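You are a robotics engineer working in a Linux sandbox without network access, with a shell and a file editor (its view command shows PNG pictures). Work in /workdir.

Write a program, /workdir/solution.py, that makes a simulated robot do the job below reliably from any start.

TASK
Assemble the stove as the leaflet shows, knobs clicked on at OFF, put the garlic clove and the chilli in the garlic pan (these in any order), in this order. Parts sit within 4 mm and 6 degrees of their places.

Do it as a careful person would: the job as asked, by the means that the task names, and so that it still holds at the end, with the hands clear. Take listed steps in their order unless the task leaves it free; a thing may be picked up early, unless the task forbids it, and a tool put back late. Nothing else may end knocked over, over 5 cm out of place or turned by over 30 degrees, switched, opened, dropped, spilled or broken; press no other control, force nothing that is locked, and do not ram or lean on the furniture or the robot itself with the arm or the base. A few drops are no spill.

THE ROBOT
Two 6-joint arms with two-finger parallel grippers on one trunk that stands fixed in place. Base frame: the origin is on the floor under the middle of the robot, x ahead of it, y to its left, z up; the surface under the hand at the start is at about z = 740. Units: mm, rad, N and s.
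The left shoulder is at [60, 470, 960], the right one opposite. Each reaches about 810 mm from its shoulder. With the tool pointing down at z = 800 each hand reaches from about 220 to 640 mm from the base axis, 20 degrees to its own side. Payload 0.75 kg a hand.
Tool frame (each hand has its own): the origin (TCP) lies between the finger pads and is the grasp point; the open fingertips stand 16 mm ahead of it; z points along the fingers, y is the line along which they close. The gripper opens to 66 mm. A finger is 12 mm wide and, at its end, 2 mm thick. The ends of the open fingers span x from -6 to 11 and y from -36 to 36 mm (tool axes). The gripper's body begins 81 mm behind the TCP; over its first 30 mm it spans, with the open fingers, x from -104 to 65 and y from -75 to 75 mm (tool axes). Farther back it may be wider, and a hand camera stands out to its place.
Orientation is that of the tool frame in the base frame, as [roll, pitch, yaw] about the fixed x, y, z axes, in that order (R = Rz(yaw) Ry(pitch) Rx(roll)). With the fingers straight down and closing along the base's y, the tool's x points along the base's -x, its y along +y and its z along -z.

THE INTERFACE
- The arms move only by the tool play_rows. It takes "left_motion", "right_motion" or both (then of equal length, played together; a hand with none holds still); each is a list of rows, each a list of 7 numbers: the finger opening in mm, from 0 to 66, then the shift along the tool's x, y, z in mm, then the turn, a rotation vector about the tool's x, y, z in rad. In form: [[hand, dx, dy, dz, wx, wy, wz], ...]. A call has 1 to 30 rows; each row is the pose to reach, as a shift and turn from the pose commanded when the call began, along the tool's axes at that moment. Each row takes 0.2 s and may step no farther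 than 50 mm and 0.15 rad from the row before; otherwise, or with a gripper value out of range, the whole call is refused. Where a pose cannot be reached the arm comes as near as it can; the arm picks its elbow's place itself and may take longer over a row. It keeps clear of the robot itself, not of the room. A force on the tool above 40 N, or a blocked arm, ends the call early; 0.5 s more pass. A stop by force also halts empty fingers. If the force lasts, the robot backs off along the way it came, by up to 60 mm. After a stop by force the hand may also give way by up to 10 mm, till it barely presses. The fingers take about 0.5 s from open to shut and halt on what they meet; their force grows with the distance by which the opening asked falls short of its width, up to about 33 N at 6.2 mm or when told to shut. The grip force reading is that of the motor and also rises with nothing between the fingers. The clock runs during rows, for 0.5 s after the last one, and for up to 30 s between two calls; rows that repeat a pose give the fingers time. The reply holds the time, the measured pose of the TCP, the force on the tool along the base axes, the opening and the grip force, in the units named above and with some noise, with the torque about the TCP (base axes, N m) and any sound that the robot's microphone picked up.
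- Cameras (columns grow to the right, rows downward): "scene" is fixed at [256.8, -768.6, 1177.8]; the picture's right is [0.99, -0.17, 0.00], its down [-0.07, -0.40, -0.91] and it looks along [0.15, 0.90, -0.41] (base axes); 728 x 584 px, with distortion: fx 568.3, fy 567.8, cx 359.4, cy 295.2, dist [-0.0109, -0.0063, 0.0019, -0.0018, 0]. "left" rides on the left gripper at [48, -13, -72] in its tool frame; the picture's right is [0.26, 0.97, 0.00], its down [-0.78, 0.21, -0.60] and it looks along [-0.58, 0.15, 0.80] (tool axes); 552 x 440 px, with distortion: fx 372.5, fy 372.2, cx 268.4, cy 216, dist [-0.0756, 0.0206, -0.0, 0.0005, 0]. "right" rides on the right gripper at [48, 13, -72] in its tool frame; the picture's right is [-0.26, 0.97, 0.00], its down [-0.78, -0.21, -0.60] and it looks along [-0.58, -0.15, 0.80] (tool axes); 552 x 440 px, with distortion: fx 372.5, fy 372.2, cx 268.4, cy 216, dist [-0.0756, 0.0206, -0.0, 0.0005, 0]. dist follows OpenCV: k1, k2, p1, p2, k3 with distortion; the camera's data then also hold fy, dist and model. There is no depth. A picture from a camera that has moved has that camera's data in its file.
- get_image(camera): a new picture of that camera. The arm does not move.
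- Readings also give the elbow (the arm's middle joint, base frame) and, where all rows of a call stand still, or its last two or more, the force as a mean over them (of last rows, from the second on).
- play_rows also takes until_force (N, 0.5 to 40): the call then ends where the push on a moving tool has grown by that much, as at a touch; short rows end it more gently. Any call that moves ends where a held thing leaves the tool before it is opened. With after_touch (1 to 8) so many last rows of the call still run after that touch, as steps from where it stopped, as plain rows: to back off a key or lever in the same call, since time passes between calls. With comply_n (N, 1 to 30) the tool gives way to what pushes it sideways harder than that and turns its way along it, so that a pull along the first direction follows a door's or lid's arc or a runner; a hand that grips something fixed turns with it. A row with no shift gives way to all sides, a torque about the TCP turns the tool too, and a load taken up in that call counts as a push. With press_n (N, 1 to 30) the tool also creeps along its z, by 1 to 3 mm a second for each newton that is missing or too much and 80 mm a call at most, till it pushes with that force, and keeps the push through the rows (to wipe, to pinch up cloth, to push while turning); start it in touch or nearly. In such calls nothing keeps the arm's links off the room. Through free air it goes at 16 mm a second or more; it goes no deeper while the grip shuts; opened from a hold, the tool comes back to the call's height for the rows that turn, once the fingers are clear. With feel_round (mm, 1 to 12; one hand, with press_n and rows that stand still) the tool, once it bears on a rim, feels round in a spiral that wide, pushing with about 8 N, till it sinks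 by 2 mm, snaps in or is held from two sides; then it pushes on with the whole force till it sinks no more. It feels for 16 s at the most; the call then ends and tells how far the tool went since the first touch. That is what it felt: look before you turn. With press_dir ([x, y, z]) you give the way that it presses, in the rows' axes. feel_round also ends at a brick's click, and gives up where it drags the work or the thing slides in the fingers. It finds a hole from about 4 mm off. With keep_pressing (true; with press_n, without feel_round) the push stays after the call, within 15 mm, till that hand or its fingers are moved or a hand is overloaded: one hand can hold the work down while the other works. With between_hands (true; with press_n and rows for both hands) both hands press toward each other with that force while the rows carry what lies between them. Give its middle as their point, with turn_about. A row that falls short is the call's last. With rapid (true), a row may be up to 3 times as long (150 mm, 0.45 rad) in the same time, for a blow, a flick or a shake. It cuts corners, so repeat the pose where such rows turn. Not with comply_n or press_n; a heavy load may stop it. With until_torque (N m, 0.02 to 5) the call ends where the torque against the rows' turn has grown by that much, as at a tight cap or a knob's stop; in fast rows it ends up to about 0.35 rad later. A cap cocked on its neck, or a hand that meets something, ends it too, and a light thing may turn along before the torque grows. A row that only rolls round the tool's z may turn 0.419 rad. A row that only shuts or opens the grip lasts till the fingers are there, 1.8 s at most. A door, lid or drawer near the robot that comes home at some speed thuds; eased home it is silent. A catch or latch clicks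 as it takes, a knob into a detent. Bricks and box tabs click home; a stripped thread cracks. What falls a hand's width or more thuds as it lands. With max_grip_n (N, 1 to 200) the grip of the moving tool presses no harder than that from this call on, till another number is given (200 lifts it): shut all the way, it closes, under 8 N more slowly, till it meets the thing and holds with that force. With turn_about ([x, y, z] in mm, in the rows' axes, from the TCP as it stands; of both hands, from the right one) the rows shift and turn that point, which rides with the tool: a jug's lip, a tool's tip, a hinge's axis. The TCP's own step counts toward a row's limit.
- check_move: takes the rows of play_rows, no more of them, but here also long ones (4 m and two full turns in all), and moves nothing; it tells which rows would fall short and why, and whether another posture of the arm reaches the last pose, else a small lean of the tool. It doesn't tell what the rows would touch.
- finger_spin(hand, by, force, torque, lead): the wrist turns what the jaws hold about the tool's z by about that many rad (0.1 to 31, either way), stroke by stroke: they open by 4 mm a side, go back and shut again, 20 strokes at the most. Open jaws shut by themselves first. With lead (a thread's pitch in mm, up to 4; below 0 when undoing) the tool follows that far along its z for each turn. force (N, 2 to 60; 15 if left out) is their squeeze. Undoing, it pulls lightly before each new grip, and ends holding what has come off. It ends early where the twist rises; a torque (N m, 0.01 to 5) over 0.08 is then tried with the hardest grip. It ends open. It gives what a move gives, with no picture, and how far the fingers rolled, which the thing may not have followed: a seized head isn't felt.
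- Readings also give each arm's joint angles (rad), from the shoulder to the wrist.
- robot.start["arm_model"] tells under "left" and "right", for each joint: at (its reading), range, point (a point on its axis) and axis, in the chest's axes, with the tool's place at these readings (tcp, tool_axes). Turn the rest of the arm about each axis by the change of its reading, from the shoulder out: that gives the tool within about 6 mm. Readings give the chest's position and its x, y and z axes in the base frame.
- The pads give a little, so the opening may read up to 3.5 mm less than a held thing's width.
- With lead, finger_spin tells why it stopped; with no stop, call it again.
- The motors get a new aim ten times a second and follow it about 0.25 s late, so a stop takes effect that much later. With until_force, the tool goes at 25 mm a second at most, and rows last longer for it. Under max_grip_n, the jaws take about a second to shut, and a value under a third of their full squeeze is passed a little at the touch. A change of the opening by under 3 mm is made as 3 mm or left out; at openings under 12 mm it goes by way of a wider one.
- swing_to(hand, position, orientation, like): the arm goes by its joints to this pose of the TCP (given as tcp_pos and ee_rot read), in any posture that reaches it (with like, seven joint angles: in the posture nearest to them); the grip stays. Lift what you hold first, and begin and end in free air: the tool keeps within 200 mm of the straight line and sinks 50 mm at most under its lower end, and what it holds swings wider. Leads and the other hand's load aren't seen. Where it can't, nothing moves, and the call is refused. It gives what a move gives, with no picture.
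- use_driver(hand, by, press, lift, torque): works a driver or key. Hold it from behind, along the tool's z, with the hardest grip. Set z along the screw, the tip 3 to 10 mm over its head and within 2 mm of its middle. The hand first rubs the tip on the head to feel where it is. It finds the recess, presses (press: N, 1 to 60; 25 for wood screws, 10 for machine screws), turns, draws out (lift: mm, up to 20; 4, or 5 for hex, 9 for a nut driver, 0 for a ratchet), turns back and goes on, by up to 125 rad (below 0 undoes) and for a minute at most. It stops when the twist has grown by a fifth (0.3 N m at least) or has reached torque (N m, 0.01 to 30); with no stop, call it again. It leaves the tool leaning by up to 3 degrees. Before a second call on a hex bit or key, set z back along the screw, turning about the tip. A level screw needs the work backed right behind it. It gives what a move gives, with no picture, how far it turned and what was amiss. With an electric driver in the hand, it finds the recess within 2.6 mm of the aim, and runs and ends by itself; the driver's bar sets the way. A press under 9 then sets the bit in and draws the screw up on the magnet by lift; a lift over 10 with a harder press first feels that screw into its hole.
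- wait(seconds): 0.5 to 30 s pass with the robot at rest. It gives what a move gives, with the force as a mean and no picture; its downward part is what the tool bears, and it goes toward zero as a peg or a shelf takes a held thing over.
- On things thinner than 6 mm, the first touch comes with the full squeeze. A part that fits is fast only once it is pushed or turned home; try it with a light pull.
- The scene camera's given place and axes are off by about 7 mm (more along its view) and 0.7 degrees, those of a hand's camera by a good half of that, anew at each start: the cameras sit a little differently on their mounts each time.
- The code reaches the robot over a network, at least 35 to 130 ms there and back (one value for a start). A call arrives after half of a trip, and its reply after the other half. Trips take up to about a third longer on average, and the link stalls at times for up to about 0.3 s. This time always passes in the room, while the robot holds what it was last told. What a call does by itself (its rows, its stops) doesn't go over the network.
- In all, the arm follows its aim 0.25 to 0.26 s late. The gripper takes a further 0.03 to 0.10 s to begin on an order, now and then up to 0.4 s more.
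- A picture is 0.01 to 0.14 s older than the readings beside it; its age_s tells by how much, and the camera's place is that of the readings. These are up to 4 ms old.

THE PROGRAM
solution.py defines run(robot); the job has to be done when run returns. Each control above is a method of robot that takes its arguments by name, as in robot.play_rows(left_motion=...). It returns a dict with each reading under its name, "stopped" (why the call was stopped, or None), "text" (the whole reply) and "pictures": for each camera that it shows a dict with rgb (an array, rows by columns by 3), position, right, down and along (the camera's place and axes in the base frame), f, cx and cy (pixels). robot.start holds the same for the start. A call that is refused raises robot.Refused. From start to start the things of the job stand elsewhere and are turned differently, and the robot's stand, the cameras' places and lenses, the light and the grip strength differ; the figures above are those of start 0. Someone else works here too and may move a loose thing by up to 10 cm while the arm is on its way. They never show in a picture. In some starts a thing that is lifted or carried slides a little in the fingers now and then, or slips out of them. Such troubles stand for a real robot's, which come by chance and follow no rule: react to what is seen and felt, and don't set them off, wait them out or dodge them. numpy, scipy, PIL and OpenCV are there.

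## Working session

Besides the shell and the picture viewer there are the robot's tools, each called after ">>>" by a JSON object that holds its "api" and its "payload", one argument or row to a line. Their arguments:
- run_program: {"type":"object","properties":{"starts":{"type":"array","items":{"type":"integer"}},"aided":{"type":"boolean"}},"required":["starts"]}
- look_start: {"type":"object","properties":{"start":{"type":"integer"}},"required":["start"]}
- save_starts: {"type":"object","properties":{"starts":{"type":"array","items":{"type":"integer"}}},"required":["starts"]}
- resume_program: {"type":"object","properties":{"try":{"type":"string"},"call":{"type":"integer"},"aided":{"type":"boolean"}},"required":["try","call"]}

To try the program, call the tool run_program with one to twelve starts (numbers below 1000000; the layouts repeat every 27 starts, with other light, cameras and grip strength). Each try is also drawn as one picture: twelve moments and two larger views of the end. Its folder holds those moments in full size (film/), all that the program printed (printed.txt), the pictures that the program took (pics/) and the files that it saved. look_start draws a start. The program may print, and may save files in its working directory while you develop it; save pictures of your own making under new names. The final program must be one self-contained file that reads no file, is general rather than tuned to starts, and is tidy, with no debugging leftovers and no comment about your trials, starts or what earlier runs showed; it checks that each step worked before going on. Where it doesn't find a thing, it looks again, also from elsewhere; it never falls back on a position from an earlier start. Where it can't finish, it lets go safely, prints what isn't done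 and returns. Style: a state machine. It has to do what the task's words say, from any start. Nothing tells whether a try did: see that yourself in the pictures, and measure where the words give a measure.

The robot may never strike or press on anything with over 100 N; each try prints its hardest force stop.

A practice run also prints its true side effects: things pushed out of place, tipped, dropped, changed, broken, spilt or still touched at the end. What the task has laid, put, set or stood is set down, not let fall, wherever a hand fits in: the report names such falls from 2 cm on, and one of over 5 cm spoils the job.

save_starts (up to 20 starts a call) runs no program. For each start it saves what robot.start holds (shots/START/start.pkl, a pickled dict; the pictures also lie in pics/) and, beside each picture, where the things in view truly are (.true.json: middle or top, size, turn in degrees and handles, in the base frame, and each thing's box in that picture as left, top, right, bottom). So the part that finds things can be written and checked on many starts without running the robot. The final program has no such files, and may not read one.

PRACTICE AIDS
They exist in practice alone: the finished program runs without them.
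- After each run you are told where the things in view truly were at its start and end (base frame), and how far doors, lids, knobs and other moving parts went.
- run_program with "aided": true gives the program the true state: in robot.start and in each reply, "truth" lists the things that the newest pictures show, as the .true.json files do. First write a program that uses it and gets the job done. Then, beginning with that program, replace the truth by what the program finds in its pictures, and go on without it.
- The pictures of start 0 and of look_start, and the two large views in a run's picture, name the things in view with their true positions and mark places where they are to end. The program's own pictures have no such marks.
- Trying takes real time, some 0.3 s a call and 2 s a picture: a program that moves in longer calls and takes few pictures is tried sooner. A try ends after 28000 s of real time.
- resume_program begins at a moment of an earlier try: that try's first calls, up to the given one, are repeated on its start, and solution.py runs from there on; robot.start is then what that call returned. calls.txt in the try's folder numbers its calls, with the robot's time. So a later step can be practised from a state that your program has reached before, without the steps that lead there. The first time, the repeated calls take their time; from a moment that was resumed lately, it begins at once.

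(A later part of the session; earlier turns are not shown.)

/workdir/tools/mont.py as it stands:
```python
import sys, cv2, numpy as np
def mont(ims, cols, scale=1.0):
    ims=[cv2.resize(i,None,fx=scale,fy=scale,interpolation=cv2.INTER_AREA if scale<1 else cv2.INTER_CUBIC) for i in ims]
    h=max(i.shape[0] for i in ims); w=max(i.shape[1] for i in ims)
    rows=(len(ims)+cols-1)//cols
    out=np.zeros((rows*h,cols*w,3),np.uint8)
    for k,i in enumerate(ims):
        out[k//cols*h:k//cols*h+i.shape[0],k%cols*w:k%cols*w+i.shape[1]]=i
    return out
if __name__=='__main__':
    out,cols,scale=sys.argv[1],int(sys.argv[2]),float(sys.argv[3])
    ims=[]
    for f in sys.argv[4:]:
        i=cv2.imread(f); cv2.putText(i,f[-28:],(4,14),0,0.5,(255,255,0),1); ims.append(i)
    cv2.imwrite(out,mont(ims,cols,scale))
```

```bash
cd /workdir; ls -R runs/003_start0 | head -80; cat runs/003_start0/printed.txt | head -40; cat runs/003_start0/calls.txt | head; python3 tools/mont.py view/a.png 3 1 $(ls runs/003_start0/pics/*left.png | head -9)
```

```text
runs/003_start0:
calls.txt
film
film.png
pics
printed.txt
solution.py

runs/003_start0/film:
00_0s.png
01_6s.png
02_6s.png
03_12s.png
04_12s.png
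05_18s.png
06_18s.png
07_20s.png
08_20s.png
09_26s.png
10_26s.png
11_28s.png

runs/003_start0/pics:
000_left.json
000_left.png
000_right.json
000_right.png
000_scene.json
000_scene.png
002_left.json
002_left.png
004_left.json
004_left.png
006_left.json
006_left.png
009_left.json
009_left.png
011_left.json
011_left.png
013_left.json
013_left.png
015_left.json
015_left.png
018_left.json
018_left.png
020_left.json
020_left.png
022_left.json
022_left.png
025_left.json
025_left.png
027_left.json
027_left.png
028_scene.json
028_scene.png
030_right.json
030_right.png
032_right.json
032_right.png
034_right.json
034_right.png
037_right.json
037_right.png
039_right.json
039_right.png
left cmd [ 500.  230. 1000.] err [ 0.7 -2.6 -6. ] [-0.184  1.031  0.223] F [5.6, -2.8, 0.8] w 66.0 None []
clock: 1.8
left_tcp_pos: [500.7, 227.4, 994.0]
left_ee_rot: [-3.138, 0.482, -3.136]
left_contact_force: [5.6, -2.8, 0.8]
left_ft_torque: [0.01, 0.03, 0.02]
left_gripper_width: 66.0
left_grasp_force: 0.1
left_joint angles: [0.607, 0.248, 0.0, 1.543, -0.325, 0.97, 0.744]
left_elbow: [168.0, 395.0, 1235.9]
right_tcp_pos: [323.5, -141.6, 1009.1]
right_ee_rot: [-3.122, -0.018, -3.136]
right_contact_force: [-0.9, -0.3, 0.7]
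right_ft_torque: [-0.06, -0.04, -0.02]
right_gripper_width: 66.0
right_grasp_force: 0.1
right_joint angles: [0.894, 0.234, 0.0, 1.433, 0.002, 1.499, 0.888]
right_elbow: [140.0, -371.0, 1237.8]
left joints allow a turn about the tool's z of: [3.665, -2.269]
chest position: [0.0, 0.1, 960.0]
chest axes: [[1.0, 0.0, 0.0], [0.0, 1.0, 0.0], [0.0, 0.0, 1.0]]
dict_keys(['stopped', 'text', 'clock', 'left_tcp_pos', 'left_ee_rot', 'left_contact_force', 'left_ft_torque', 'left_gripper_width', 'left_grasp_force', 'left_joint angles', 'left_elbow', 'right_tcp_pos', 'right_ee_rot', 'right_contact_force', 'right_ft_torque', 'right_gripper_width', 'right_grasp_force', 'right_joint angles', 'right_elbow', "left joints allow a turn about the tool's z of", 'chest position', 'chest axes', 'truth', 'pictures'])
taken
dict_keys(['stopped', 'text', 'taken', 'truth', 'pictures'])
left cmd [680. 250. 980.] err [-8.3 -2.5  1. ] [-0.908 -0.005  0.168] F [-7.4, 1.8, -1.8] w 66.0 None []
left cmd [740. 250. 990.] err [-68.4  -2.7 -12.8] [-0.705  0.513  0.157] F [-6.4, 1.8, -0.6] w 66.0 None []
left cmd [740. 330. 990.] err [-63.5   1.5 -21.1] [-0.71   0.739  0.674] F [11.1, -2.5, 1.6] w 66.0 None []
left cmd [740. 170. 990.] err [-67.5  79.7 -13.6] [-0.654  0.858 -0.103] F [-5.4, 2.5, -0.9] w 66.0 None []
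left cmd [700. 200. 900.] err [-67.5  73.4 -22.1] [-0.549  1.089 -0.293] F [7.9, -3.8, -1.9] w 66.0 None []
left cmd [700. 300. 900.] err [-67.1  75.6 -23.2] [-0.92   1.255  0.293] F [7.1, -0.9, -1.1] w 66.0 None []
left cmd [ 500.  300. 1000.] err [-64.2  80.8 -15.6] [-0.721 -0.116  0.205] F [4.7, -1.1, 1.1] w 66.0 None []
left cmd [380. 170. 950.] err [-63.1  78.2  -6. ] [-0.97  -1.085 -0.146] F [-0.2, 0.0, 1.7] w 66.0 None []
left cmd [380. 400. 950.] err [-67.3  75.8 -14.3] [-1.236  0.114  0.418] F [3.6, 0.8, 0.5] w 66.0 None []
left cmd [380. 660. 950.] err [-69.4  71.5 -22.2] [-2.005 -0.281  0.294] F [-2.9, -1.9, -0.3] w 66.0 None []
left cmd [560. 660. 950.] err [-68.8  74.3 -23.5] [-2.     0.242 -0.098] F [-7.4, -4.8, -0.9] w 66.0 None []
right cmd [350. -50. 900.] err [-3.   0.4  1.4] [-0.471 -0.401  0.235] F [-4.4, -5.5, -1.9] w 66.0 None []
right cmd [ 350. -200.  900.] err [-0.6  1.9 -3.1] [-0.195  0.402 -0.316] F [4.0, 4.3, -1.3] w 66.0 None []
right cmd [ 470. -200.  880.] err [-2.7  1.8 -0.3] [ 0.197  0.171 -0.382] F [-6.6, -3.0, -0.6] w 66.0 None []
right cmd [ 600. -200.  900.] err [-73.5   0.8 -22. ] [-0.304  1.433  0.007] F [3.4, 2.1, -1.7] w 66.0 None []
right cmd [500. -80. 900.] err [-73.7  -0.7 -12. ] [-0.306  0.286  0.301] F [-7.7, -5.6, -0.1] w 66.0 None []
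1 1.8 s play_rows
2 1.9 s get_image
3 3.6 s play_rows
4 3.7 s get_image
5 4.6 s play_rows
6 4.7 s get_image
7 5.8 s play_rows
8 5.9 s get_image
9 7.5 s play_rows
10 7.6 s get_image
```

View /workdir/view/a.png

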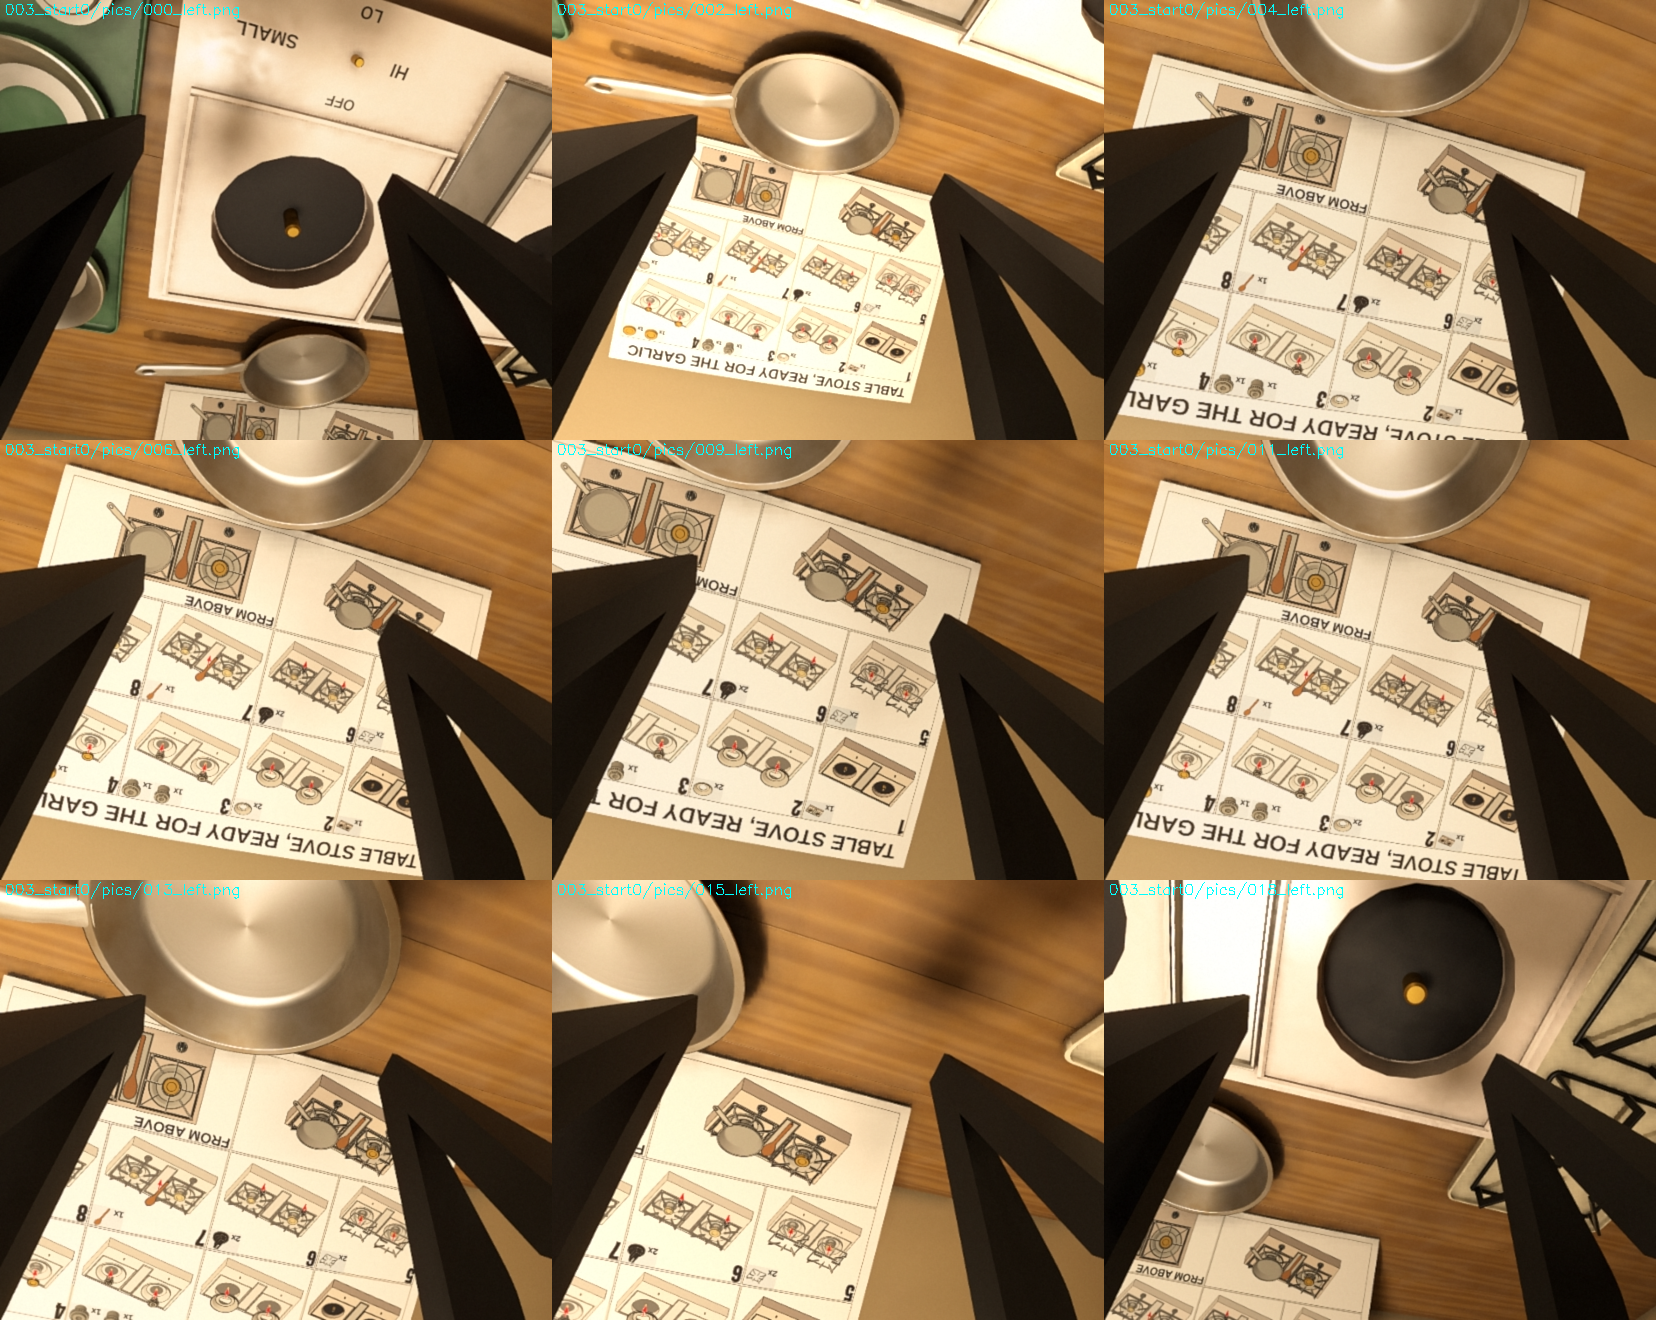

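```bash
cd /workdir; python3 - <<'E'
import cv2,sys
sys.path.insert(0,'tools')
from mont import mont
def c(n,x0,y0,x1,y1,s):
    i=cv2.imread(f'runs/003_start0/pics/{n:03d}_left.png')[y0:y1,x0:x1][::-1,::-1]
    return cv2.resize(i,None,fx=s,fy=s,interpolation=cv2.INTER_CUBIC)
cv2.imwrite('view/a.png',mont([c(9,0,0,200,150,4),c(15,130,170,330,320,4),c(2,60,200,260,350,4),c(13,80,260,280,410,4)],2))
E
```

```text
(no output)
```

View /workdir/view/a.png

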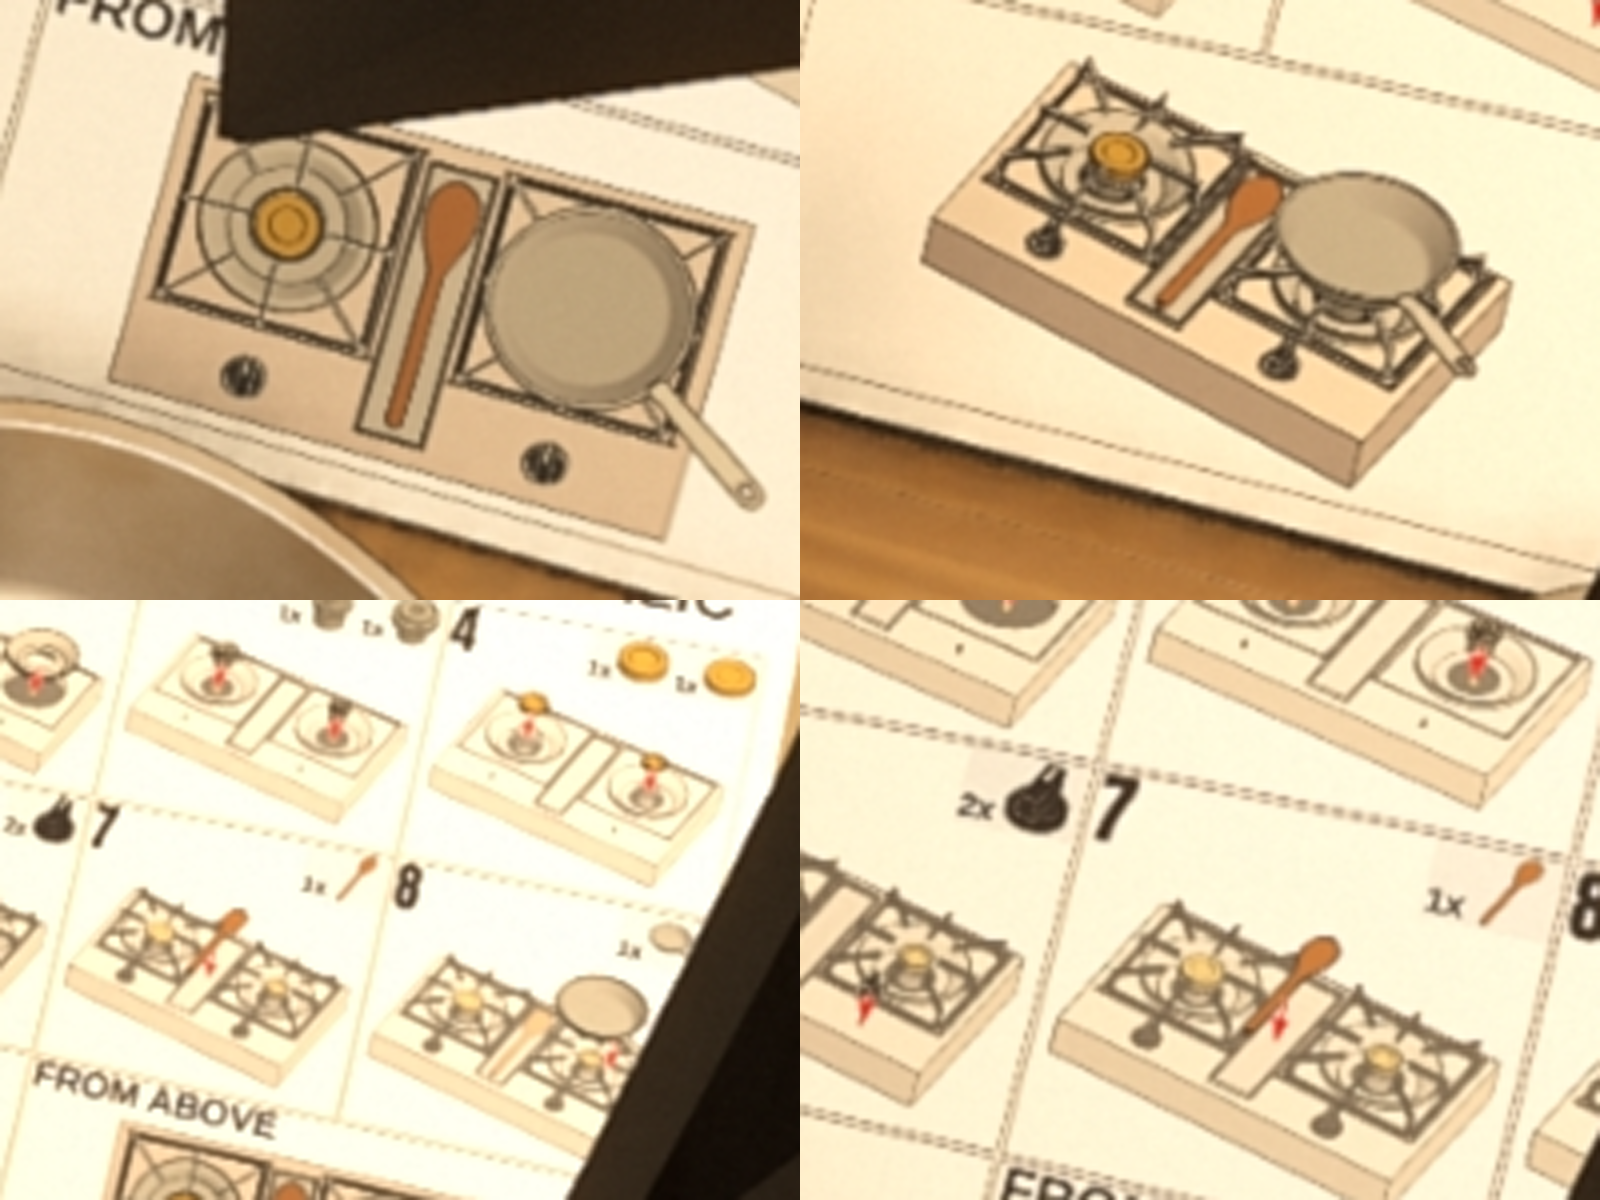

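```bash
cd /workdir; python3 tools/mont.py view/b.png 3 1 $(ls runs/003_start0/pics/*left.png | tail -4) $(ls runs/003_start0/pics/*right.png | tail -5)
```

```text
(no output)
```

View /workdir/view/b.png

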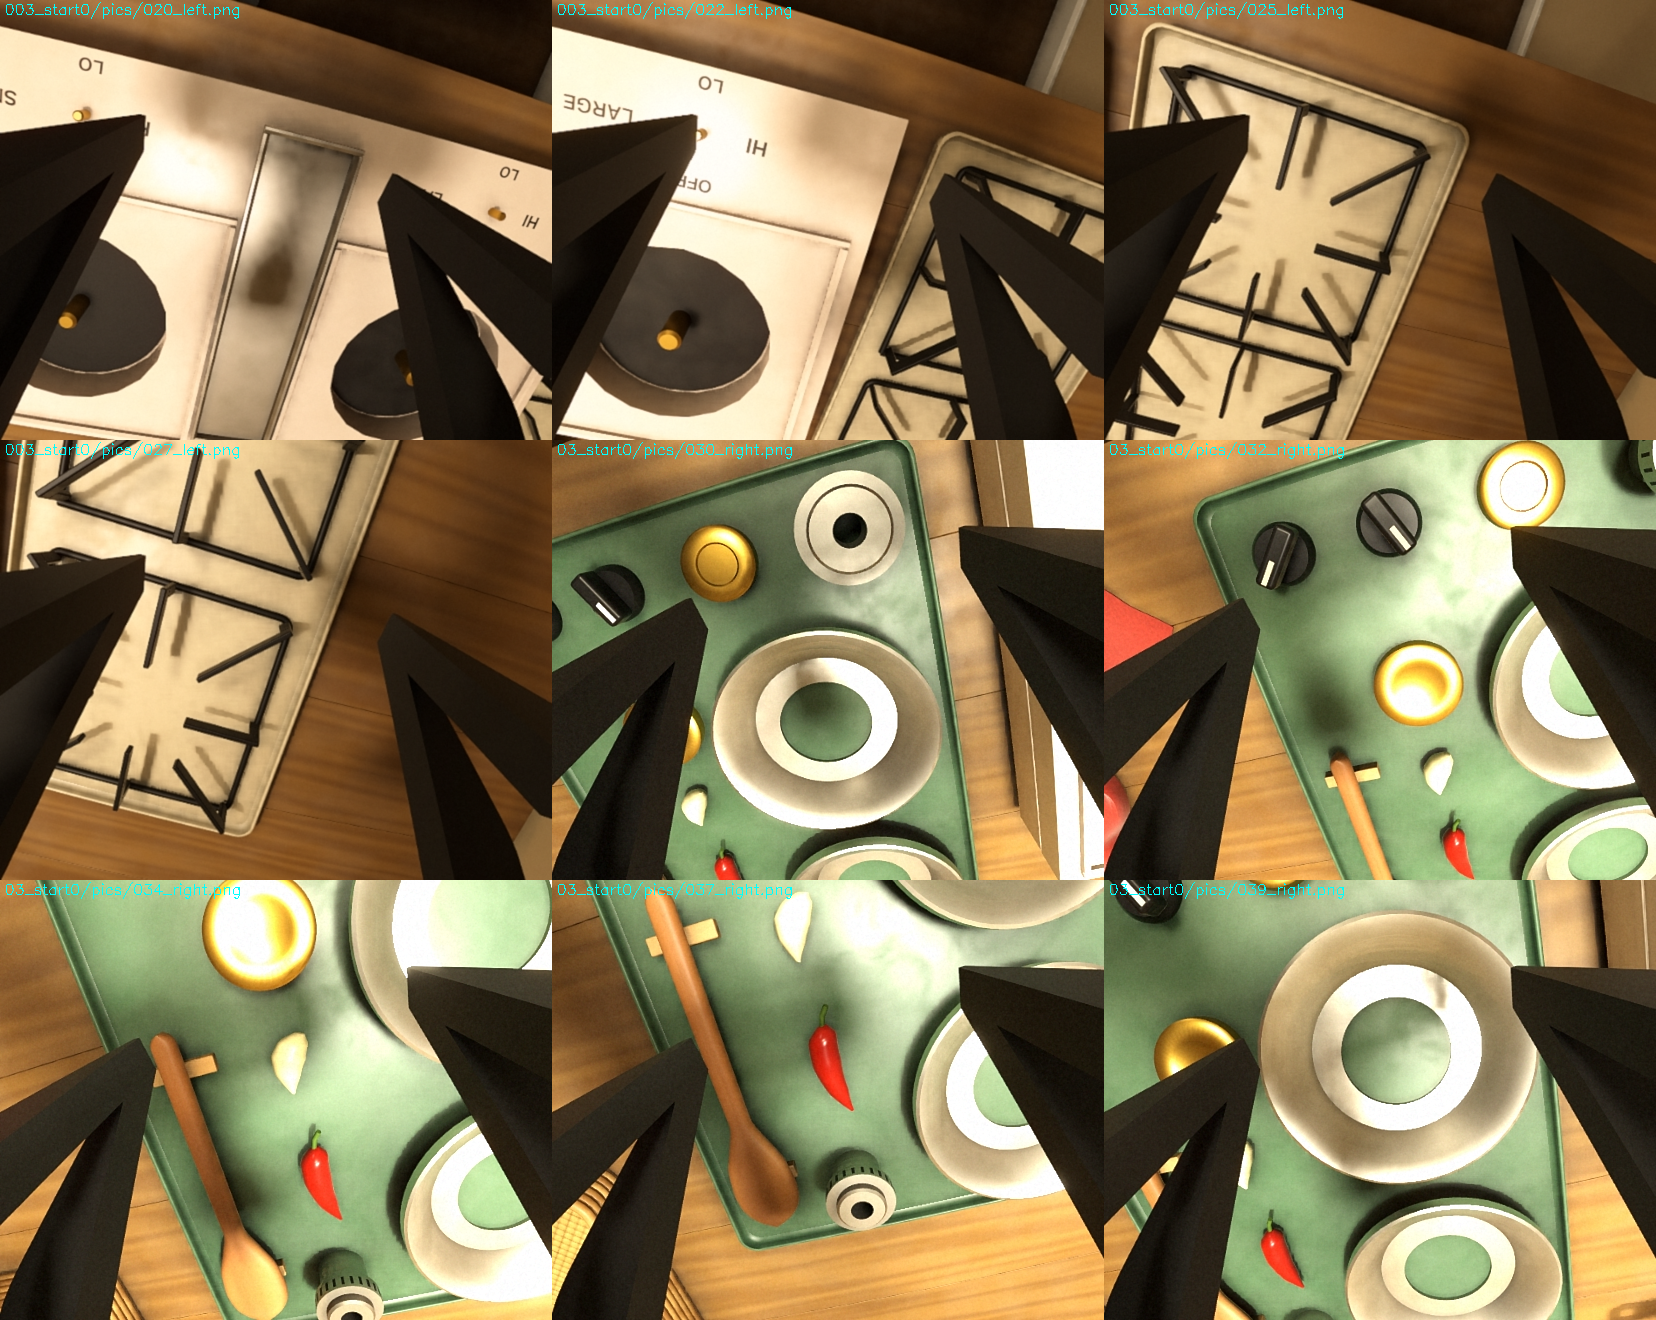

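```bash
cd /workdir; cat > tools/kin.py <<'E'
import numpy as np
from scipy.spatial.transform import Rotation as Rot
np.set_printoptions(precision=3, suppress=True, linewidth=200)
def rpy(e): return Rot.from_euler('xyz', e).as_matrix()
def Rz(a): c,s=np.cos(a),np.sin(a); return np.array([[c,-s,0],[s,c,0],[0,0,1.]])
def Ry(a): c,s=np.cos(a),np.sin(a); return np.array([[c,0,s],[0,1,0],[-s,0,c]])
def Rx(a): c,s=np.cos(a),np.sin(a); return np.array([[1,0,0],[0,c,-s],[0,s,c]])
DOWN=np.diag([-1.,1,-1])
FL=np.array([[0,0,1],[0,1,0],[-1,0,0.]])
SG={'left':-1,'right':1}
def fk(side,q):
    s=SG[side]; S=np.array([60,-470.*s,960])
    R=Rz(s*q[0])@Ry(q[1]); e=S+R@[60,0,300]
    R=R@Ry(q[2]-np.pi/2); w=e+R@[300,0,0]
    R=R@Rx(s*q[3])@Ry(q[4])@Rx(s*q[5])
    return w+R@[199.8,0,0], R@FL
def ik(side,p,R):
    s=SG[side]; S=np.array([60,-470.*s,960])
    w=p-199.8*R[:,2]-S; h=np.arctan2(w[1],w[0]); r=np.hypot(w[0],w[1]); d=np.hypot(r,w[2])
    a=np.hypot(60,300); b=300; c=(d*d-a*a-b*b)/(2*a*b)
    if c>0.995: return None
    e=np.arccos(c); off=np.arctan2(60,300)
    el=np.arctan2(w[2],r)+np.arctan2(b*np.sin(e),a+b*np.cos(e))
    q1=np.pi/2-el-off; q2=e+off
    M=(Rz(h)@Ry(q1+q2-np.pi/2)).T@R@FL.T
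    q4=np.arccos(np.clip(M[0,0],-1,1)); q3=np.arctan2(M[1,0],-M[2,0]); q5=np.arctan2(M[0,1],M[0,2])
    return np.array([s*h,q1,q2,s*q3,q4,s*q5])
def q6(o,side): return np.array(o[side+'_joint angles'])[[0,1,3,4,5,6]]
E
python3 - <<'E'
import sys,pickle; sys.path.insert(0,'/workdir/tools')
from kin import *
import json
sizes={}
for st in range(27):
    s=pickle.load(open(f'/workdir/shots/{st}/start.pkl','rb'))
    out=[]
    for side in ('left','right'):
        q=q6(s,side); p,R=fk(side,q); P=np.array(s[side+'_tcp_pos']); RR=rpy(s[side+'_ee_rot'])
        out+=[np.linalg.norm(p-P).round(1), np.degrees(Rot.from_matrix(R@RR.T).magnitude()).round(2), np.abs(ik(side,P,RR)-q).max().round(4)]
    pc=s['pictures']
    if st<27: print(st,*out,s['chest position'],s['left_tcp_pos'],pc['scene']['position'],pc['scene']['f'],pc['left']['f'],pc['right']['f'],pc['left']['rgb'].shape, pc['left']['dist'][:2]) if st%3==0 else None
    for c in ['scene','left','right']:
        for t in json.load(open(f'/workdir/shots/{st}/pics/000_{c}.true.json'))['things']:
            sizes.setdefault(t['name'],set()).add((tuple(t['size']),tuple(t.get('foot_top_z',[])),t.get('tilt')))
for k,v in sizes.items(): print(k,v)
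for st in range(4):
  s=pickle.load(open(f'/workdir/shots/{st}/start.pkl','rb'))
  for side in ('left','right'):
    P=np.array(s[side+'_tcp_pos']); RR=rpy(s[side+'_ee_rot']); c=s['pictures'][side]
    print(side,RR.T@(c['position']-P),RR.T@c['right'],RR.T@c['down'],RR.T@c['along'],c['cx'],c['cy'])
E
```

```text
0 0.3 0.09 0.0017 0.3 0.15 0.0025 [0.0, 0.1, 960.0] [341.3, 89.5, 981.6] [ 256.8 -768.6 1177.8] 568.3 372.5 372.5 (440, 552, 3) [-0.076  0.021]
3 0.8 0.19 0.0022 0.6 0.09 0.0027 [-0.0, -0.0, 960.1] [340.9, 95.1, 1030.8] [ -125.5 -1053.9  1304.2] 777.2 372.5 372.5 (440, 552, 3) [-0.076  0.021]
6 1.0 0.23 0.006 0.4 0.2 0.0026 [-0.0, -0.1, 959.9] [346.7, 67.3, 1006.9] [   85.2 -1110.7  1346.4] 777.2 372.5 372.5 (440, 552, 3) [-0.076  0.021]
9 0.5 0.11 0.0022 0.5 0.16 0.0034 [-0.0, 0.1, 960.2] [277.3, 84.7, 1064.3] [ 209.2 -777.4 1068.9] 554.7 372.5 372.5 (440, 552, 3) [-0.076  0.021]
12 0.4 0.09 0.0046 0.6 0.11 0.0033 [-0.1, 0.0, 959.9] [349.7, 45.8, 980.7] [ 188.6 -787.7 1263.2] 597.2 372.5 372.5 (440, 552, 3) [-0.076  0.021]
15 0.9 0.14 0.0018 0.5 0.07 0.0022 [0.0, -0.1, 960.0] [345.7, 70.5, 981.7] [ -265.7 -1387.   1353.6] 777.2 372.5 372.5 (440, 552, 3) [-0.076  0.021]
18 0.7 0.09 0.0009 0.6 0.08 0.003 [0.0, -0.1, 960.0] [352.2, -0.9, 980.3] [ -26.5 -844.3 1169.1] 777.2 372.5 372.5 (440, 552, 3) [-0.076  0.021]
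21 0.8 0.14 0.0035 0.8 0.15 0.0023 [0.0, 0.1, 959.9] [350.8, 33.7, 980.6] [   2.9 -794.3 1159.5] 747.5 372.5 372.5 (440, 552, 3) [-0.076  0.021]
24 0.8 0.08 0.0019 0.3 0.02 0.0007 [-0.2, -0.0, 960.1] [384.2, 163.0, 981.9] [ 115.6 -732.  1219.3] 685.1 372.5 372.5 (440, 552, 3) [-0.076  0.021]
table stove body {((480.0, 280.0, 81.0), (740.0, 821.0), 0)}
drip bowl {((152.0, 152.0, 27.0), (744.0, 771.0), 0)}
large burner head {((56.0, 56.0, 44.0), (744.0, 787.0), 0)}
large burner cap {((58.0, 58.0, 11.0), (744.0, 755.0), 0)}
pan support {((182.0, 182.0, 34.0), (744.0, 778.0), 0)}
small burner head {((44.0, 44.0, 44.0), (744.0, 787.0), 0)}
small burner cap {((46.0, 46.0, 11.0), (744.0, 755.0), 0)}
stirring spoon {((44.0, 219.0, 11.0), (752.0, 763.0), 0)}
garlic pan {((302.0, 174.0, 60.0), (740.0, 800.0), 0)}
stove knob {((38.0, 38.0, 25.0), (744.0, 769.0), 0)}
garlic clove {((35.0, 20.0, 18.0), (744.0, 762.0), 0)}
pan {((96.0, 96.0), (), None)}
chilli {((58.0, 20.0, 17.0), (744.0, 761.0), 0)}
left [ 47.678 -11.836 -73.186] [0.257 0.966 0.002] [-0.774  0.207 -0.598] [-0.578  0.153  0.802] 268.4 216.0
right [ 49.237  12.844 -72.327] [-0.256  0.967 -0.001] [-0.775 -0.205 -0.598] [-0.578 -0.152  0.802] 268.4 216.0
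left [ 47.244 -13.129 -73.117] [0.255 0.967 0.001] [-0.776  0.205 -0.597] [-0.577  0.152  0.802] 268.4 216.0
right [ 48.51   13.704 -72.382] [-0.257  0.966  0.   ] [-0.775 -0.206 -0.597] [-0.577 -0.154  0.802] 268.4 216.0
left [ 49.152 -12.183 -73.245] [ 0.257  0.966 -0.   ] [-0.776  0.206 -0.596] [-0.576  0.153  0.803] 268.4 216.0
right [ 48.212  11.69  -72.103] [-0.255  0.967 -0.   ] [-0.776 -0.205 -0.597] [-0.577 -0.152  0.803] 268.4 216.0
left [ 47.924 -12.247 -72.684] [ 0.254  0.967 -0.   ] [-0.777  0.204 -0.596] [-0.576  0.151  0.803] 268.4 216.0
right [ 49.008  12.714 -72.016] [-0.259  0.966 -0.   ] [-0.776 -0.208 -0.596] [-0.576 -0.154  0.803] 268.4 216.0
```

```bash
cd /workdir; cat tools/kin.py > tools/base.py; cat >> tools/base.py <<'E'
import cv2, pickle
LOG=[]
def mount(side):
    s=SG[side]
    return np.array([48.3,12.6*s,-72.5]), np.array([[-0.2565*s,0.9665,0],[-0.7757,-0.2058*s,-0.5966],[-0.5767,-0.153*s,0.8025]]).T
def tool_for_cam(side,target,dist,head,pitch,pix=(268,150),spin=0):
    R=Rz(head)@Ry(-pitch)@DOWN@Rz(spin); t,C=mount(side)
    d=np.array([(pix[0]-268.4)/372.5,(pix[1]-216)/372.5,1]); d/=np.linalg.norm(d)
    return np.array(target)-R@(t+dist*C@d),R
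class Arm:
    def __init__(s, robot, side):
        s.r=robot; s.side=side; s.last=robot.start
        s.p=np.array(robot.start[side+'_tcp_pos'],float); s.R=rpy(robot.start[side+'_ee_rot']); s.g=66
    def play(s,poses,g=None,quiet=False,**kw):
        g=s.g if g is None else g
        rows=[[float(g)]+[float(x) for x in s.R.T@(p-s.p)]+[float(x) for x in Rot.from_matrix(s.R.T@R).as_rotvec()] for p,R in poses]
        o=s.r.play_rows(**{s.side+'_motion':rows},**kw)
        s.p,s.R=poses[-1]; s.g=g; s.last=o
        mp,mR=s.meas(); qc=ik(s.side,s.p,s.R)
        LOG.append(dict(kind='move',side=s.side,p=s.p,R=s.R,o={k:v for k,v in o.items() if k!='pictures'}))
        if not quiet: print(s.side,'t',o['clock'],'cmd',s.p.round(1),'err',(mp-s.p).round(1),'dq',None if qc is None else (1000*(q6(o,s.side)-qc)).round(0),'F',o[s.side+'_contact_force'],'w',o[s.side+'_gripper_width'],o[s.side+'_grasp_force'],o['stopped'])
        if o['stopped']: print(o['text']); s.p,s.R=mp,mR
        return o
    def go(s,p,R=None,g=None,step=35,hold=0,ast=0.12,**kw):
        R=s.R if R is None else R; p=np.array(p,float)
        w=Rot.from_matrix(s.R.T@R).as_rotvec()
        n=int(max(1,np.ceil(np.linalg.norm(p-s.p)/step),np.ceil(np.linalg.norm(w)/ast)))
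        poses=[(s.p+(p-s.p)*k/n, s.R@Rot.from_rotvec(w*k/n).as_matrix()) for k in list(range(1,n+1))+[n]*hold]
        for a,b in poses:
            q=ik(s.side,a,b)
            if q is None or abs(q[5])>3.0 or q[4]>2.17: print('UNREACH',p.round(0)); return None
        while poses:
            o=s.play(poses[:30],g,**kw); poses=poses[30:]
            if o['stopped']: break
        return o
    def meas(s):
        return np.array(s.last[s.side+'_tcp_pos']), rpy(s.last[s.side+'_ee_rot'])
    def pic(s,tag='',cam=None):
        o=s.r.get_image(camera=cam or s.side); pc=o['pictures'][cam or s.side]
        LOG.append(dict(kind='pic',side=s.side,cam=cam or s.side,tag=tag,pic=pc,p=s.p,R=s.R,o={k:v for k,v in s.last.items() if k!='pictures'},truth=o.get('truth')))
        return pc
def save(): pickle.dump(LOG,open('log.pkl','wb'))
def things(robot):
    t=robot.start['truth']
    return t['things'] if isinstance(t,dict) and 'things' in t else t
E
cat > body.py <<'E'
def run(robot):
    try: run2(robot)
    finally: save()
def run2(robot):
    L=Arm(robot,'left'); R=Arm(robot,'right')
    print(str(robot.start['truth'])[:300])
    R.go([330,-300,1000],DOWN)
    for g in (66,40,20,0,66):
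        L.go([400,170,950],DOWN,g=g,hold=4); L.pic('grip%d'%g)
    for tgt in ([450,170,800],[450,290,800],[450,410,800]):
        for dist,head,pitch in ((330,0,-0.4),(330,-0.6,-0.1),(300,0.5,-0.3),(220,0,-0.4),(230,-1.2,0.2),(260,0,0.3)):
            p,Rr=tool_for_cam('left',tgt,dist,head,pitch,(268,170))
            if p[2]<865: print('low',p); continue
            if L.go(p,Rr,hold=2): L.pic('stove')
    L.go([400,300,950],DOWN)
    for tgt in ([335,170,810],[335,410,810]):
        for dist,head,pitch in ((140,0,-0.3),(150,-1.2,0.2),(150,0,0.2)):
            p,Rr=tool_for_cam('left',tgt,dist,head,pitch,(268,130))
            if p[2]<845: print('low',p); continue
            if L.go(p,Rr,hold=2): L.pic('spindle')
    L.go([400,500,950],DOWN)
    for tgt in ([397,679,760],[605,669,760]):
        for dist,head,pitch in ((300,0,-0.4),(230,0,-0.2),(230,0.7,0.2),(230,0.2,0.3)):
            p,Rr=tool_for_cam('left',tgt,dist,head,pitch,(268,170))
            if p[2]<830: print('low',p); continue
            if L.go(p,Rr,hold=2): L.pic('support')
    L.go([400,500,950],DOWN)
    for tgt,dist,head,pitch in (([330,-31,766],160,0.8,0.2),([330,-31,766],170,0.8,-0.3),([329,-111,750],150,0.7,0.2),([329,-111,750],150,0.7,-0.4),([328,-186,756],150,0.7,0.3),([328,-186,756],150,0.7,-0.4),([430,-194,750],150,0.6,0.3),([430,-194,750],150,0.6,-0.4),([455,-78,757],220,0.7,0.3),([455,-78,757],220,0.7,-0.2),([665,-200,766],170,0.4,0.4),([575,-262,757],260,0.3,0.1)):
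        p,Rr=tool_for_cam('right',tgt,dist,head,pitch,(268,130))
        if p[2]<800: print('low',p); continue
        if R.go(p,Rr,hold=2): R.pic('tray')
    R.go([330,-300,950],DOWN)
E
cat tools/base.py body.py > solution.py
```

```text
(no output)
```

>>> {"api": "run_program", "payload": {
  "starts": [0],
  "aided": true
}}

```text
start 0: the program ran to its end; ended at 130 s after 99 calls; force stops 0; side effects: none; picture: runs/004_start0/film.png
truly, at the start (base frame, mm): table stove body middle [429.0, 287.0, 780.0], turned -89.0 degrees; drip bowl middle [627.0, -80.0, 757.0], turned -91.0 degrees; large burner head middle [330.0, -31.0, 766.0], turned -91.0 degrees; large burner cap middle [430.0, -194.0, 749.0], turned -91.0 degrees; pan support middle [605.0, 669.0, 761.0], turned -93.0 degrees; drip bowl middle [455.0, -78.0, 757.0], turned -91.0 degrees; small burner head middle [665.0, -200.0, 766.0], turned -91.0 degrees; small burner cap middle [329.0, -111.0, 749.0], turned -91.0 degrees; pan support middle [397.0, 679.0, 761.0], turned -93.0 degrees; stirring spoon middle [575.0, -262.0, 757.0], turned -91.0 degrees; garlic pan middle [717.0, 193.0, 770.0], turned -91.0 degrees; stove knob middle [328.0, -186.0, 756.0], turned -66.0 degrees; stove knob middle [327.0, -251.0, 756.0], turned -131.0 degrees; garlic clove middle [501.0, -198.0, 753.0], turned -21.0 degrees; pan top [717.0, 257.0, 744.0], turned -91.0 degrees; chilli middle [586.0, -198.0, 752.0], turned 4.0 degrees
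truly, at the end (base frame, mm): table stove body middle [429.0, 287.0, 780.0], turned -89.0 degrees; drip bowl middle [627.0, -80.0, 757.0], turned -91.0 degrees; large burner head middle [330.0, -31.0, 766.0], turned -91.0 degrees; large burner cap middle [430.0, -194.0, 749.0], turned -91.0 degrees; pan support middle [605.0, 669.0, 761.0], turned -93.0 degrees; drip bowl middle [455.0, -78.0, 757.0], turned -91.0 degrees; small burner head middle [665.0, -200.0, 766.0], turned -91.0 degrees; small burner cap middle [329.0, -111.0, 749.0], turned -91.0 degrees; pan support middle [397.0, 679.0, 761.0], turned -93.0 degrees; stirring spoon middle [575.0, -262.0, 757.0], turned -91.0 degrees; garlic pan middle [717.0, 193.0, 770.0], turned -91.0 degrees; stove knob middle [328.0, -186.0, 756.0], turned -66.0 degrees; stove knob middle [327.0, -251.0, 756.0], turned -131.0 degrees; garlic clove middle [501.0, -198.0, 753.0], turned -21.0 degrees; pan top [717.0, 257.0, 744.0], turned -91.0 degrees; chilli middle [586.0, -198.0, 752.0], turned 4.0 degrees
.2, 3.0, -0.7] w 65.9 0.1 None
left t 87.9 cmd [342.  611.4 872.7] err [-0.5 -2.9 -7. ] dq [ -9.  23.   0.  39.  -3. -36.] F [3.3, 2.1, -1.4] w 65.9 0.0 None
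left t 90.1 cmd [305.7 643.9 863.6] err [ 1.6 -5.7 -7.3] dq [  2.  27.   1.  48.   1. -38.] F [3.5, 2.3, -2.4] w 65.9 0.0 None
UNREACH [591. 644. 970.]
left t 92.9 cmd [570.  652.7 897.2] err [-1.3 -3.  -8.2] dq [ -5.   6.  17.  27. -10.  -1.] F [-10.0, -5.1, -1.7] w 65.9 0.0 None
left t 95.5 cmd [550.  601.4 872.7] err [ -1.1  -2.3 -15.2] dq [ -6.  34.  -5.  28.  -1. -17.] F [5.8, 1.3, -1.1] w 65.9 0.1 None
left t 97.6 cmd [513.7 633.9 863.6] err [ -1.6  -5.6 -13.9] dq [  2.  30.   2.  31.  -0. -18.] F [5.0, 1.7, -1.3] w 65.9 0.0 None
left t 99.6 cmd [400. 500. 950.] err [ 1.  -1.1 -6.7] dq [-10.  17.   3.  24. -11. -24.] F [4.1, 0.4, -0.3] w 65.9 0.1 None
right t 102.4 cmd [307.6 -48.4 835.9] err [ 1.  -3.5  1.9] dq [-3. -7.  5. -2.  6.  4.] F [-2.8, -3.6, 0.4] w 66.0 0.2 None
right t 104.6 cmd [331.9 -21.8 850.7] err [-0.9  1.3  1.8] dq [  4.   7. -19.  -5.  13.   3.] F [-6.5, -9.3, -0.5] w 66.0 0.0 None
right t 106.7 cmd [ 309.9 -123.2  811.7] err [-1.2  2.6 -4. ] dq [  6.  19. -17.   0.  12.  -1.] F [3.0, 4.3, -2.0] w 66.0 0.0 None
right t 109.1 cmd [339.5 -98.2 813.6] err [-1.1  2.3  2.1] dq [  7.   6. -15.  -2.  14.   1.] F [-6.3, -5.4, 0.9] w 66.0 0.0 None
right t 111.5 cmd [ 304.3 -202.1  815.1] err [-0.7  3.5 -0.7] dq [  9.  10. -12.   1.   8.   2.] F [3.6, 3.3, -1.7] w 66.0 0.1 None
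right t 113.8 cmd [ 338.5 -173.2  819.6] err [-1.   0.1  2.2] dq [ 1. -4.  2. -1.  1. -0.] F [-4.3, -3.9, 0.2] w 66.0 0.1 None
right t 116.2 cmd [ 404.8 -207.7  809.1] err [-1.5  3.2 -4.2] dq [  7.  15. -11.   8.   4.  -8.] F [3.6, 2.6, -2.3] w 66.0 0.0 None
right t 118.6 cmd [ 441.8 -182.4  813.6] err [-2.3  3.7  1.4] dq [ 7.  3. -7.  4.  6.  1.] F [-7.0, -4.1, 1.1] w 66.0 0.1 None
right t 120.9 cmd [ 392.3 -117.4  869.4] err [ 0.5 -1.9 -4.9] dq [ -5.  13.  -5.   9.   6. -11.] F [3.5, 3.7, -0.5] w 66.0 0.0 None
right t 123.1 cmd [440.4 -76.9 890.8] err [0.4 3.8 6.3] dq [  4.  -1. -19.   1.   2.   3.] F [1.0, 0.7, 2.2] w 66.0 0.1 None
right t 125.7 cmd [ 618.3 -214.3  835.9] err [ 0.3  1.2 -5.2] dq [ -1.  22. -25.   9.  19.   1.] F [5.0, 2.5, 0.0] w 66.0 0.0 None
right t 127.8 cmd [ 505.2 -268.5  916.6] err [-1.   2.5 -8.9] dq [ 3. 22. -4.  9. -1. -6.] F [6.1, 3.0, 0.0] w 66.0 0.0 None
right t 129.8 cmd [ 330. -300.  950.] err [ 4.4 -1.3 -1.1] dq [-16.  13. -11.   9.  -0. -17.] F [4.1, 1.7, 1.3] w 66.0 0.0 None
```

```bash
cd /workdir; cut -c1-130 runs/004_start0/printed.txt | head -42; ls runs/004_start0
```

```text
[{'name': 'table stove body', 'centre': [429.0, 287.0, 780.0], 'size': [480.0, 280.0, 81.0], 'yaw': -89.0, 'tilt': 0, 'foot_top_z'
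right t 1.6 cmd [ 330. -300. 1000.] err [1.5 2.4 0.7] dq [  0.  14. -18.   7.  13.  -3.] F [3.4, 2.8, 1.2] w 66.0 0.2 None
left t 3.6 cmd [400. 170. 950.] err [-0.3 -1.7 -5.1] dq [ 1. 16. -7.  3.  1.  1.] F [4.4, -4.3, 0.7] w 66.0 0.1 None
left t 5.6 cmd [400. 170. 950.] err [-0.4 -1.5 -5. ] dq [ 1. 16. -5.  3.  1.  1.] F [3.2, -2.6, -0.6] w 40.0 0.1 None
left t 7.5 cmd [400. 170. 950.] err [-0.4 -1.4 -4.9] dq [ 1. 15. -5.  3.  1.  1.] F [3.3, -4.0, -0.4] w 20.0 0.1 None
left t 9.5 cmd [400. 170. 950.] err [-0.5 -1.3 -4.8] dq [ 1. 15. -5.  3.  1.  1.] F [2.0, -1.4, -1.0] w 0.0 25.7 None
left t 11.7 cmd [400. 170. 950.] err [-0.7 -1.  -4.4] dq [ 1. 15. -5.  3.  3.  1.] F [1.7, -2.3, -0.5] w 65.9 0.0 None
UNREACH [ 433.  141. 1040.]
left t 14.0 cmd [ 361.6  195.5 1024.3] err [ 0.2  1.7 -7.4] dq [-6. 12.  9.  6. -3.  2.] F [2.0, -1.4, -0.4] w 65.9 0.1 None
left t 17.2 cmd [ 431.3  131.2 1008. ] err [-2.  -0.1  1.3] dq [  1.  -3.   5.   5.   1. -10.] F [-7.1, 4.8, -1.9] w 65.9 0.1 None
left t 19.4 cmd [444.  155.  931.5] err [-0.6 -2.1  2.5] dq [  0.   7. -18.  12.  13.   9.] F [-7.1, 4.0, -1.0] w 65.9 0.1 None
left t 22.9 cmd [403.8 243.9 912.7] err [-0.6 -2.5 -2.1] dq [ 3. 11. -8.  8.  5. -5.] F [4.1, -3.6, -0.5] w 65.9 0.1 None
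left t 26.3 cmd [332.1 149.9 924.3] err [-0.7  2.9  1.3] dq [ -4. -10.  11.   4.  -6. -12.] F [-1.2, 4.3, -0.2] w 65.9 0.1 None
left t 28.7 cmd [ 432.8  261.2 1040.1] err [0.6 0.6 0. ] dq [-5. -2.  4.  8. -8. -1.] F [-6.6, 2.8, -1.9] w 65.9 0.0 None
left t 31.0 cmd [ 361.6  315.5 1024.3] err [ 2.1  1.  -1.9] dq [-12.  13.  -8.  12.   3.  -5.] F [4.0, -2.1, 1.4] w 65.9 0.1 None
left t 34.2 cmd [ 431.3  251.2 1008. ] err [-1.5 -1.   1. ] dq [ -1.   1.  -2.  11.   6. -14.] F [-5.6, 2.2, -2.0] w 65.9 0.1 None
left t 36.3 cmd [444.  275.  931.5] err [-2.4 -1.8  0.7] dq [ 1. -3.  6. 10. -3. -4.] F [-5.3, 2.8, -0.9] w 65.9 0.1 None
left t 39.9 cmd [403.8 363.9 912.7] err [-0.7 -2.6 -3. ] dq [ -1.  11.  -1.  20.  -2. -18.] F [3.5, -1.9, -0.2] w 65.9 0.0 None
left t 43.3 cmd [332.1 269.9 924.3] err [-1.9  2.9 -1.5] dq [ -7.  -5.   8.   9.  -3. -10.] F [0.3, 1.5, -1.1] w 65.9 0.1 None
left t 45.7 cmd [ 432.8  381.2 1040.1] err [-2.2 -0.3 -0.9] dq [-5. -4. 14. 14. -6. -4.] F [-6.0, 0.5, -2.7] w 65.9 0.0 None
left t 48.0 cmd [ 361.6  435.5 1024.3] err [ 1.  -0.7 -3.5] dq [-10.  12.   0.  16.  -4. -10.] F [4.5, -1.8, 1.2] w 65.9 0.1 None
left t 51.2 cmd [ 431.3  371.2 1008. ] err [-1.6  2.5 -1.1] dq [-11.  -2.   9.  12.  -1. -20.] F [-4.8, 1.2, -1.7] w 65.9 0.1 None
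left t 53.3 cmd [444.  395.  931.5] err [-0.8 -0.5 -1.5] dq [-7. -1.  7. 16. -9. -2.] F [-4.3, 0.5, 0.3] w 65.9 0.1 None
left t 56.9 cmd [403.8 483.9 912.7] err [-0.5 -3.3 -4.1] dq [ -1.  15.  -1.  21.   4. -11.] F [5.1, 0.2, 0.3] w 65.9 0.0 None
left t 60.3 cmd [332.1 389.9 924.3] err [ 1.3 -0.9 -0.7] dq [-10.   8.  -6.  22.  -4. -24.] F [3.5, 0.1, -0.2] w 65.9 0.0 None
left t 62.0 cmd [400. 300. 950.] err [-1.1  3.6 -0.3] dq [-12.  -8.  13.   9.  -7. -15.] F [-3.7, 2.2, -0.9] w 65.9 0.2 None
left t 64.0 cmd [345.8 168.4 865. ] err [ 0.8  2.7 -0.3] dq [-7. -5.  9.  1. -8. -9.] F [-3.5, 3.4, 0.0] w 65.9 0.0 None
left t 67.3 cmd [324.3 190.1 871.7] err [-0.3 -2.4 -2.1] dq [ 4. 11. -8.  3.  3. -0.] F [2.5, -3.6, -0.3] w 65.9 0.2 None
left t 70.5 cmd [312.4 167.3 871.7] err [0.2 2.5 1.2] dq [-7. -6.  4.  6.  1. -8.] F [-1.8, 2.7, 0.2] w 65.9 0.1 None
left t 73.1 cmd [345.8 408.4 865. ] err [-2.4 -3.3 -0.3] dq [  1.  -4.   7.  19.  -4. -12.] F [-2.7, 0.0, -0.3] w 65.9 0.0 None
left t 76.4 cmd [324.3 430.1 871.7] err [-1.1 -3.8 -2.2] dq [  2.   8.   2.  25.  -3. -17.] F [1.6, -1.4, -0.5] w 65.9 0.0 None
left t 79.8 cmd [312.4 407.3 871.7] err [ 0.2 -0.5 -1.4] dq [-12.   4.   2.  31.  -9. -33.] F [2.5, 1.1, -1.3] w 65.9 0.1 None
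left t 81.6 cmd [400. 500. 950.] err [-3.3 -3.1 -2.6] dq [ -5.  -4.  15.  23.  -4. -10.] F [-2.9, -1.2, -0.5] w 65.9 0.0 None
left t 83.6 cmd [382.9 653.9 970.5] err [-1.3 -3.1 -6.8] dq [ -6.  11.  10.  23.  -5. -13.] F [-3.6, -2.9, -0.6] w 65.9 0.0 None
left t 85.4 cmd [362.  662.7 897.2] err [  1.1  -4.9 -12.1] dq [  2.  32.   2.  19.  -9. -11.] F [5.2, 3.0, -0.7] w 65.9 0.1 None
left t 87.9 cmd [342.  611.4 872.7] err [-0.5 -2.9 -7. ] dq [ -9.  23.   0.  39.  -3. -36.] F [3.3, 2.1, -1.4] w 65.9 0.0 None
left t 90.1 cmd [305.7 643.9 863.6] err [ 1.6 -5.7 -7.3] dq [  2.  27.   1.  48.   1. -38.] F [3.5, 2.3, -2.4] w 65.9 0.0 None
UNREACH [591. 644. 970.]
left t 92.9 cmd [570.  652.7 897.2] err [-1.3 -3.  -8.2] dq [ -5.   6.  17.  27. -10.  -1.] F [-10.0, -5.1, -1.7] w 65.9 0.0 None
left t 95.5 cmd [550.  601.4 872.7] err [ -1.1  -2.3 -15.2] dq [ -6.  34.  -5.  28.  -1. -17.] F [5.8, 1.3, -1.1] w 65.9 0.1 None
left t 97.6 cmd [513.7 633.9 863.6] err [ -1.6  -5.6 -13.9] dq [  2.  30.   2.  31.  -0. -18.] F [5.0, 1.7, -1.3] w 65.9 0.0 None
left t 99.6 cmd [400. 500. 950.] err [ 1.  -1.1 -6.7] dq [-10.  17.   3.  24. -11. -24.] F [4.1, 0.4, -0.3] w 65.9 0.1 None
calls.txt
film
film.png
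log.pkl
pics
printed.txt
solution.py
```

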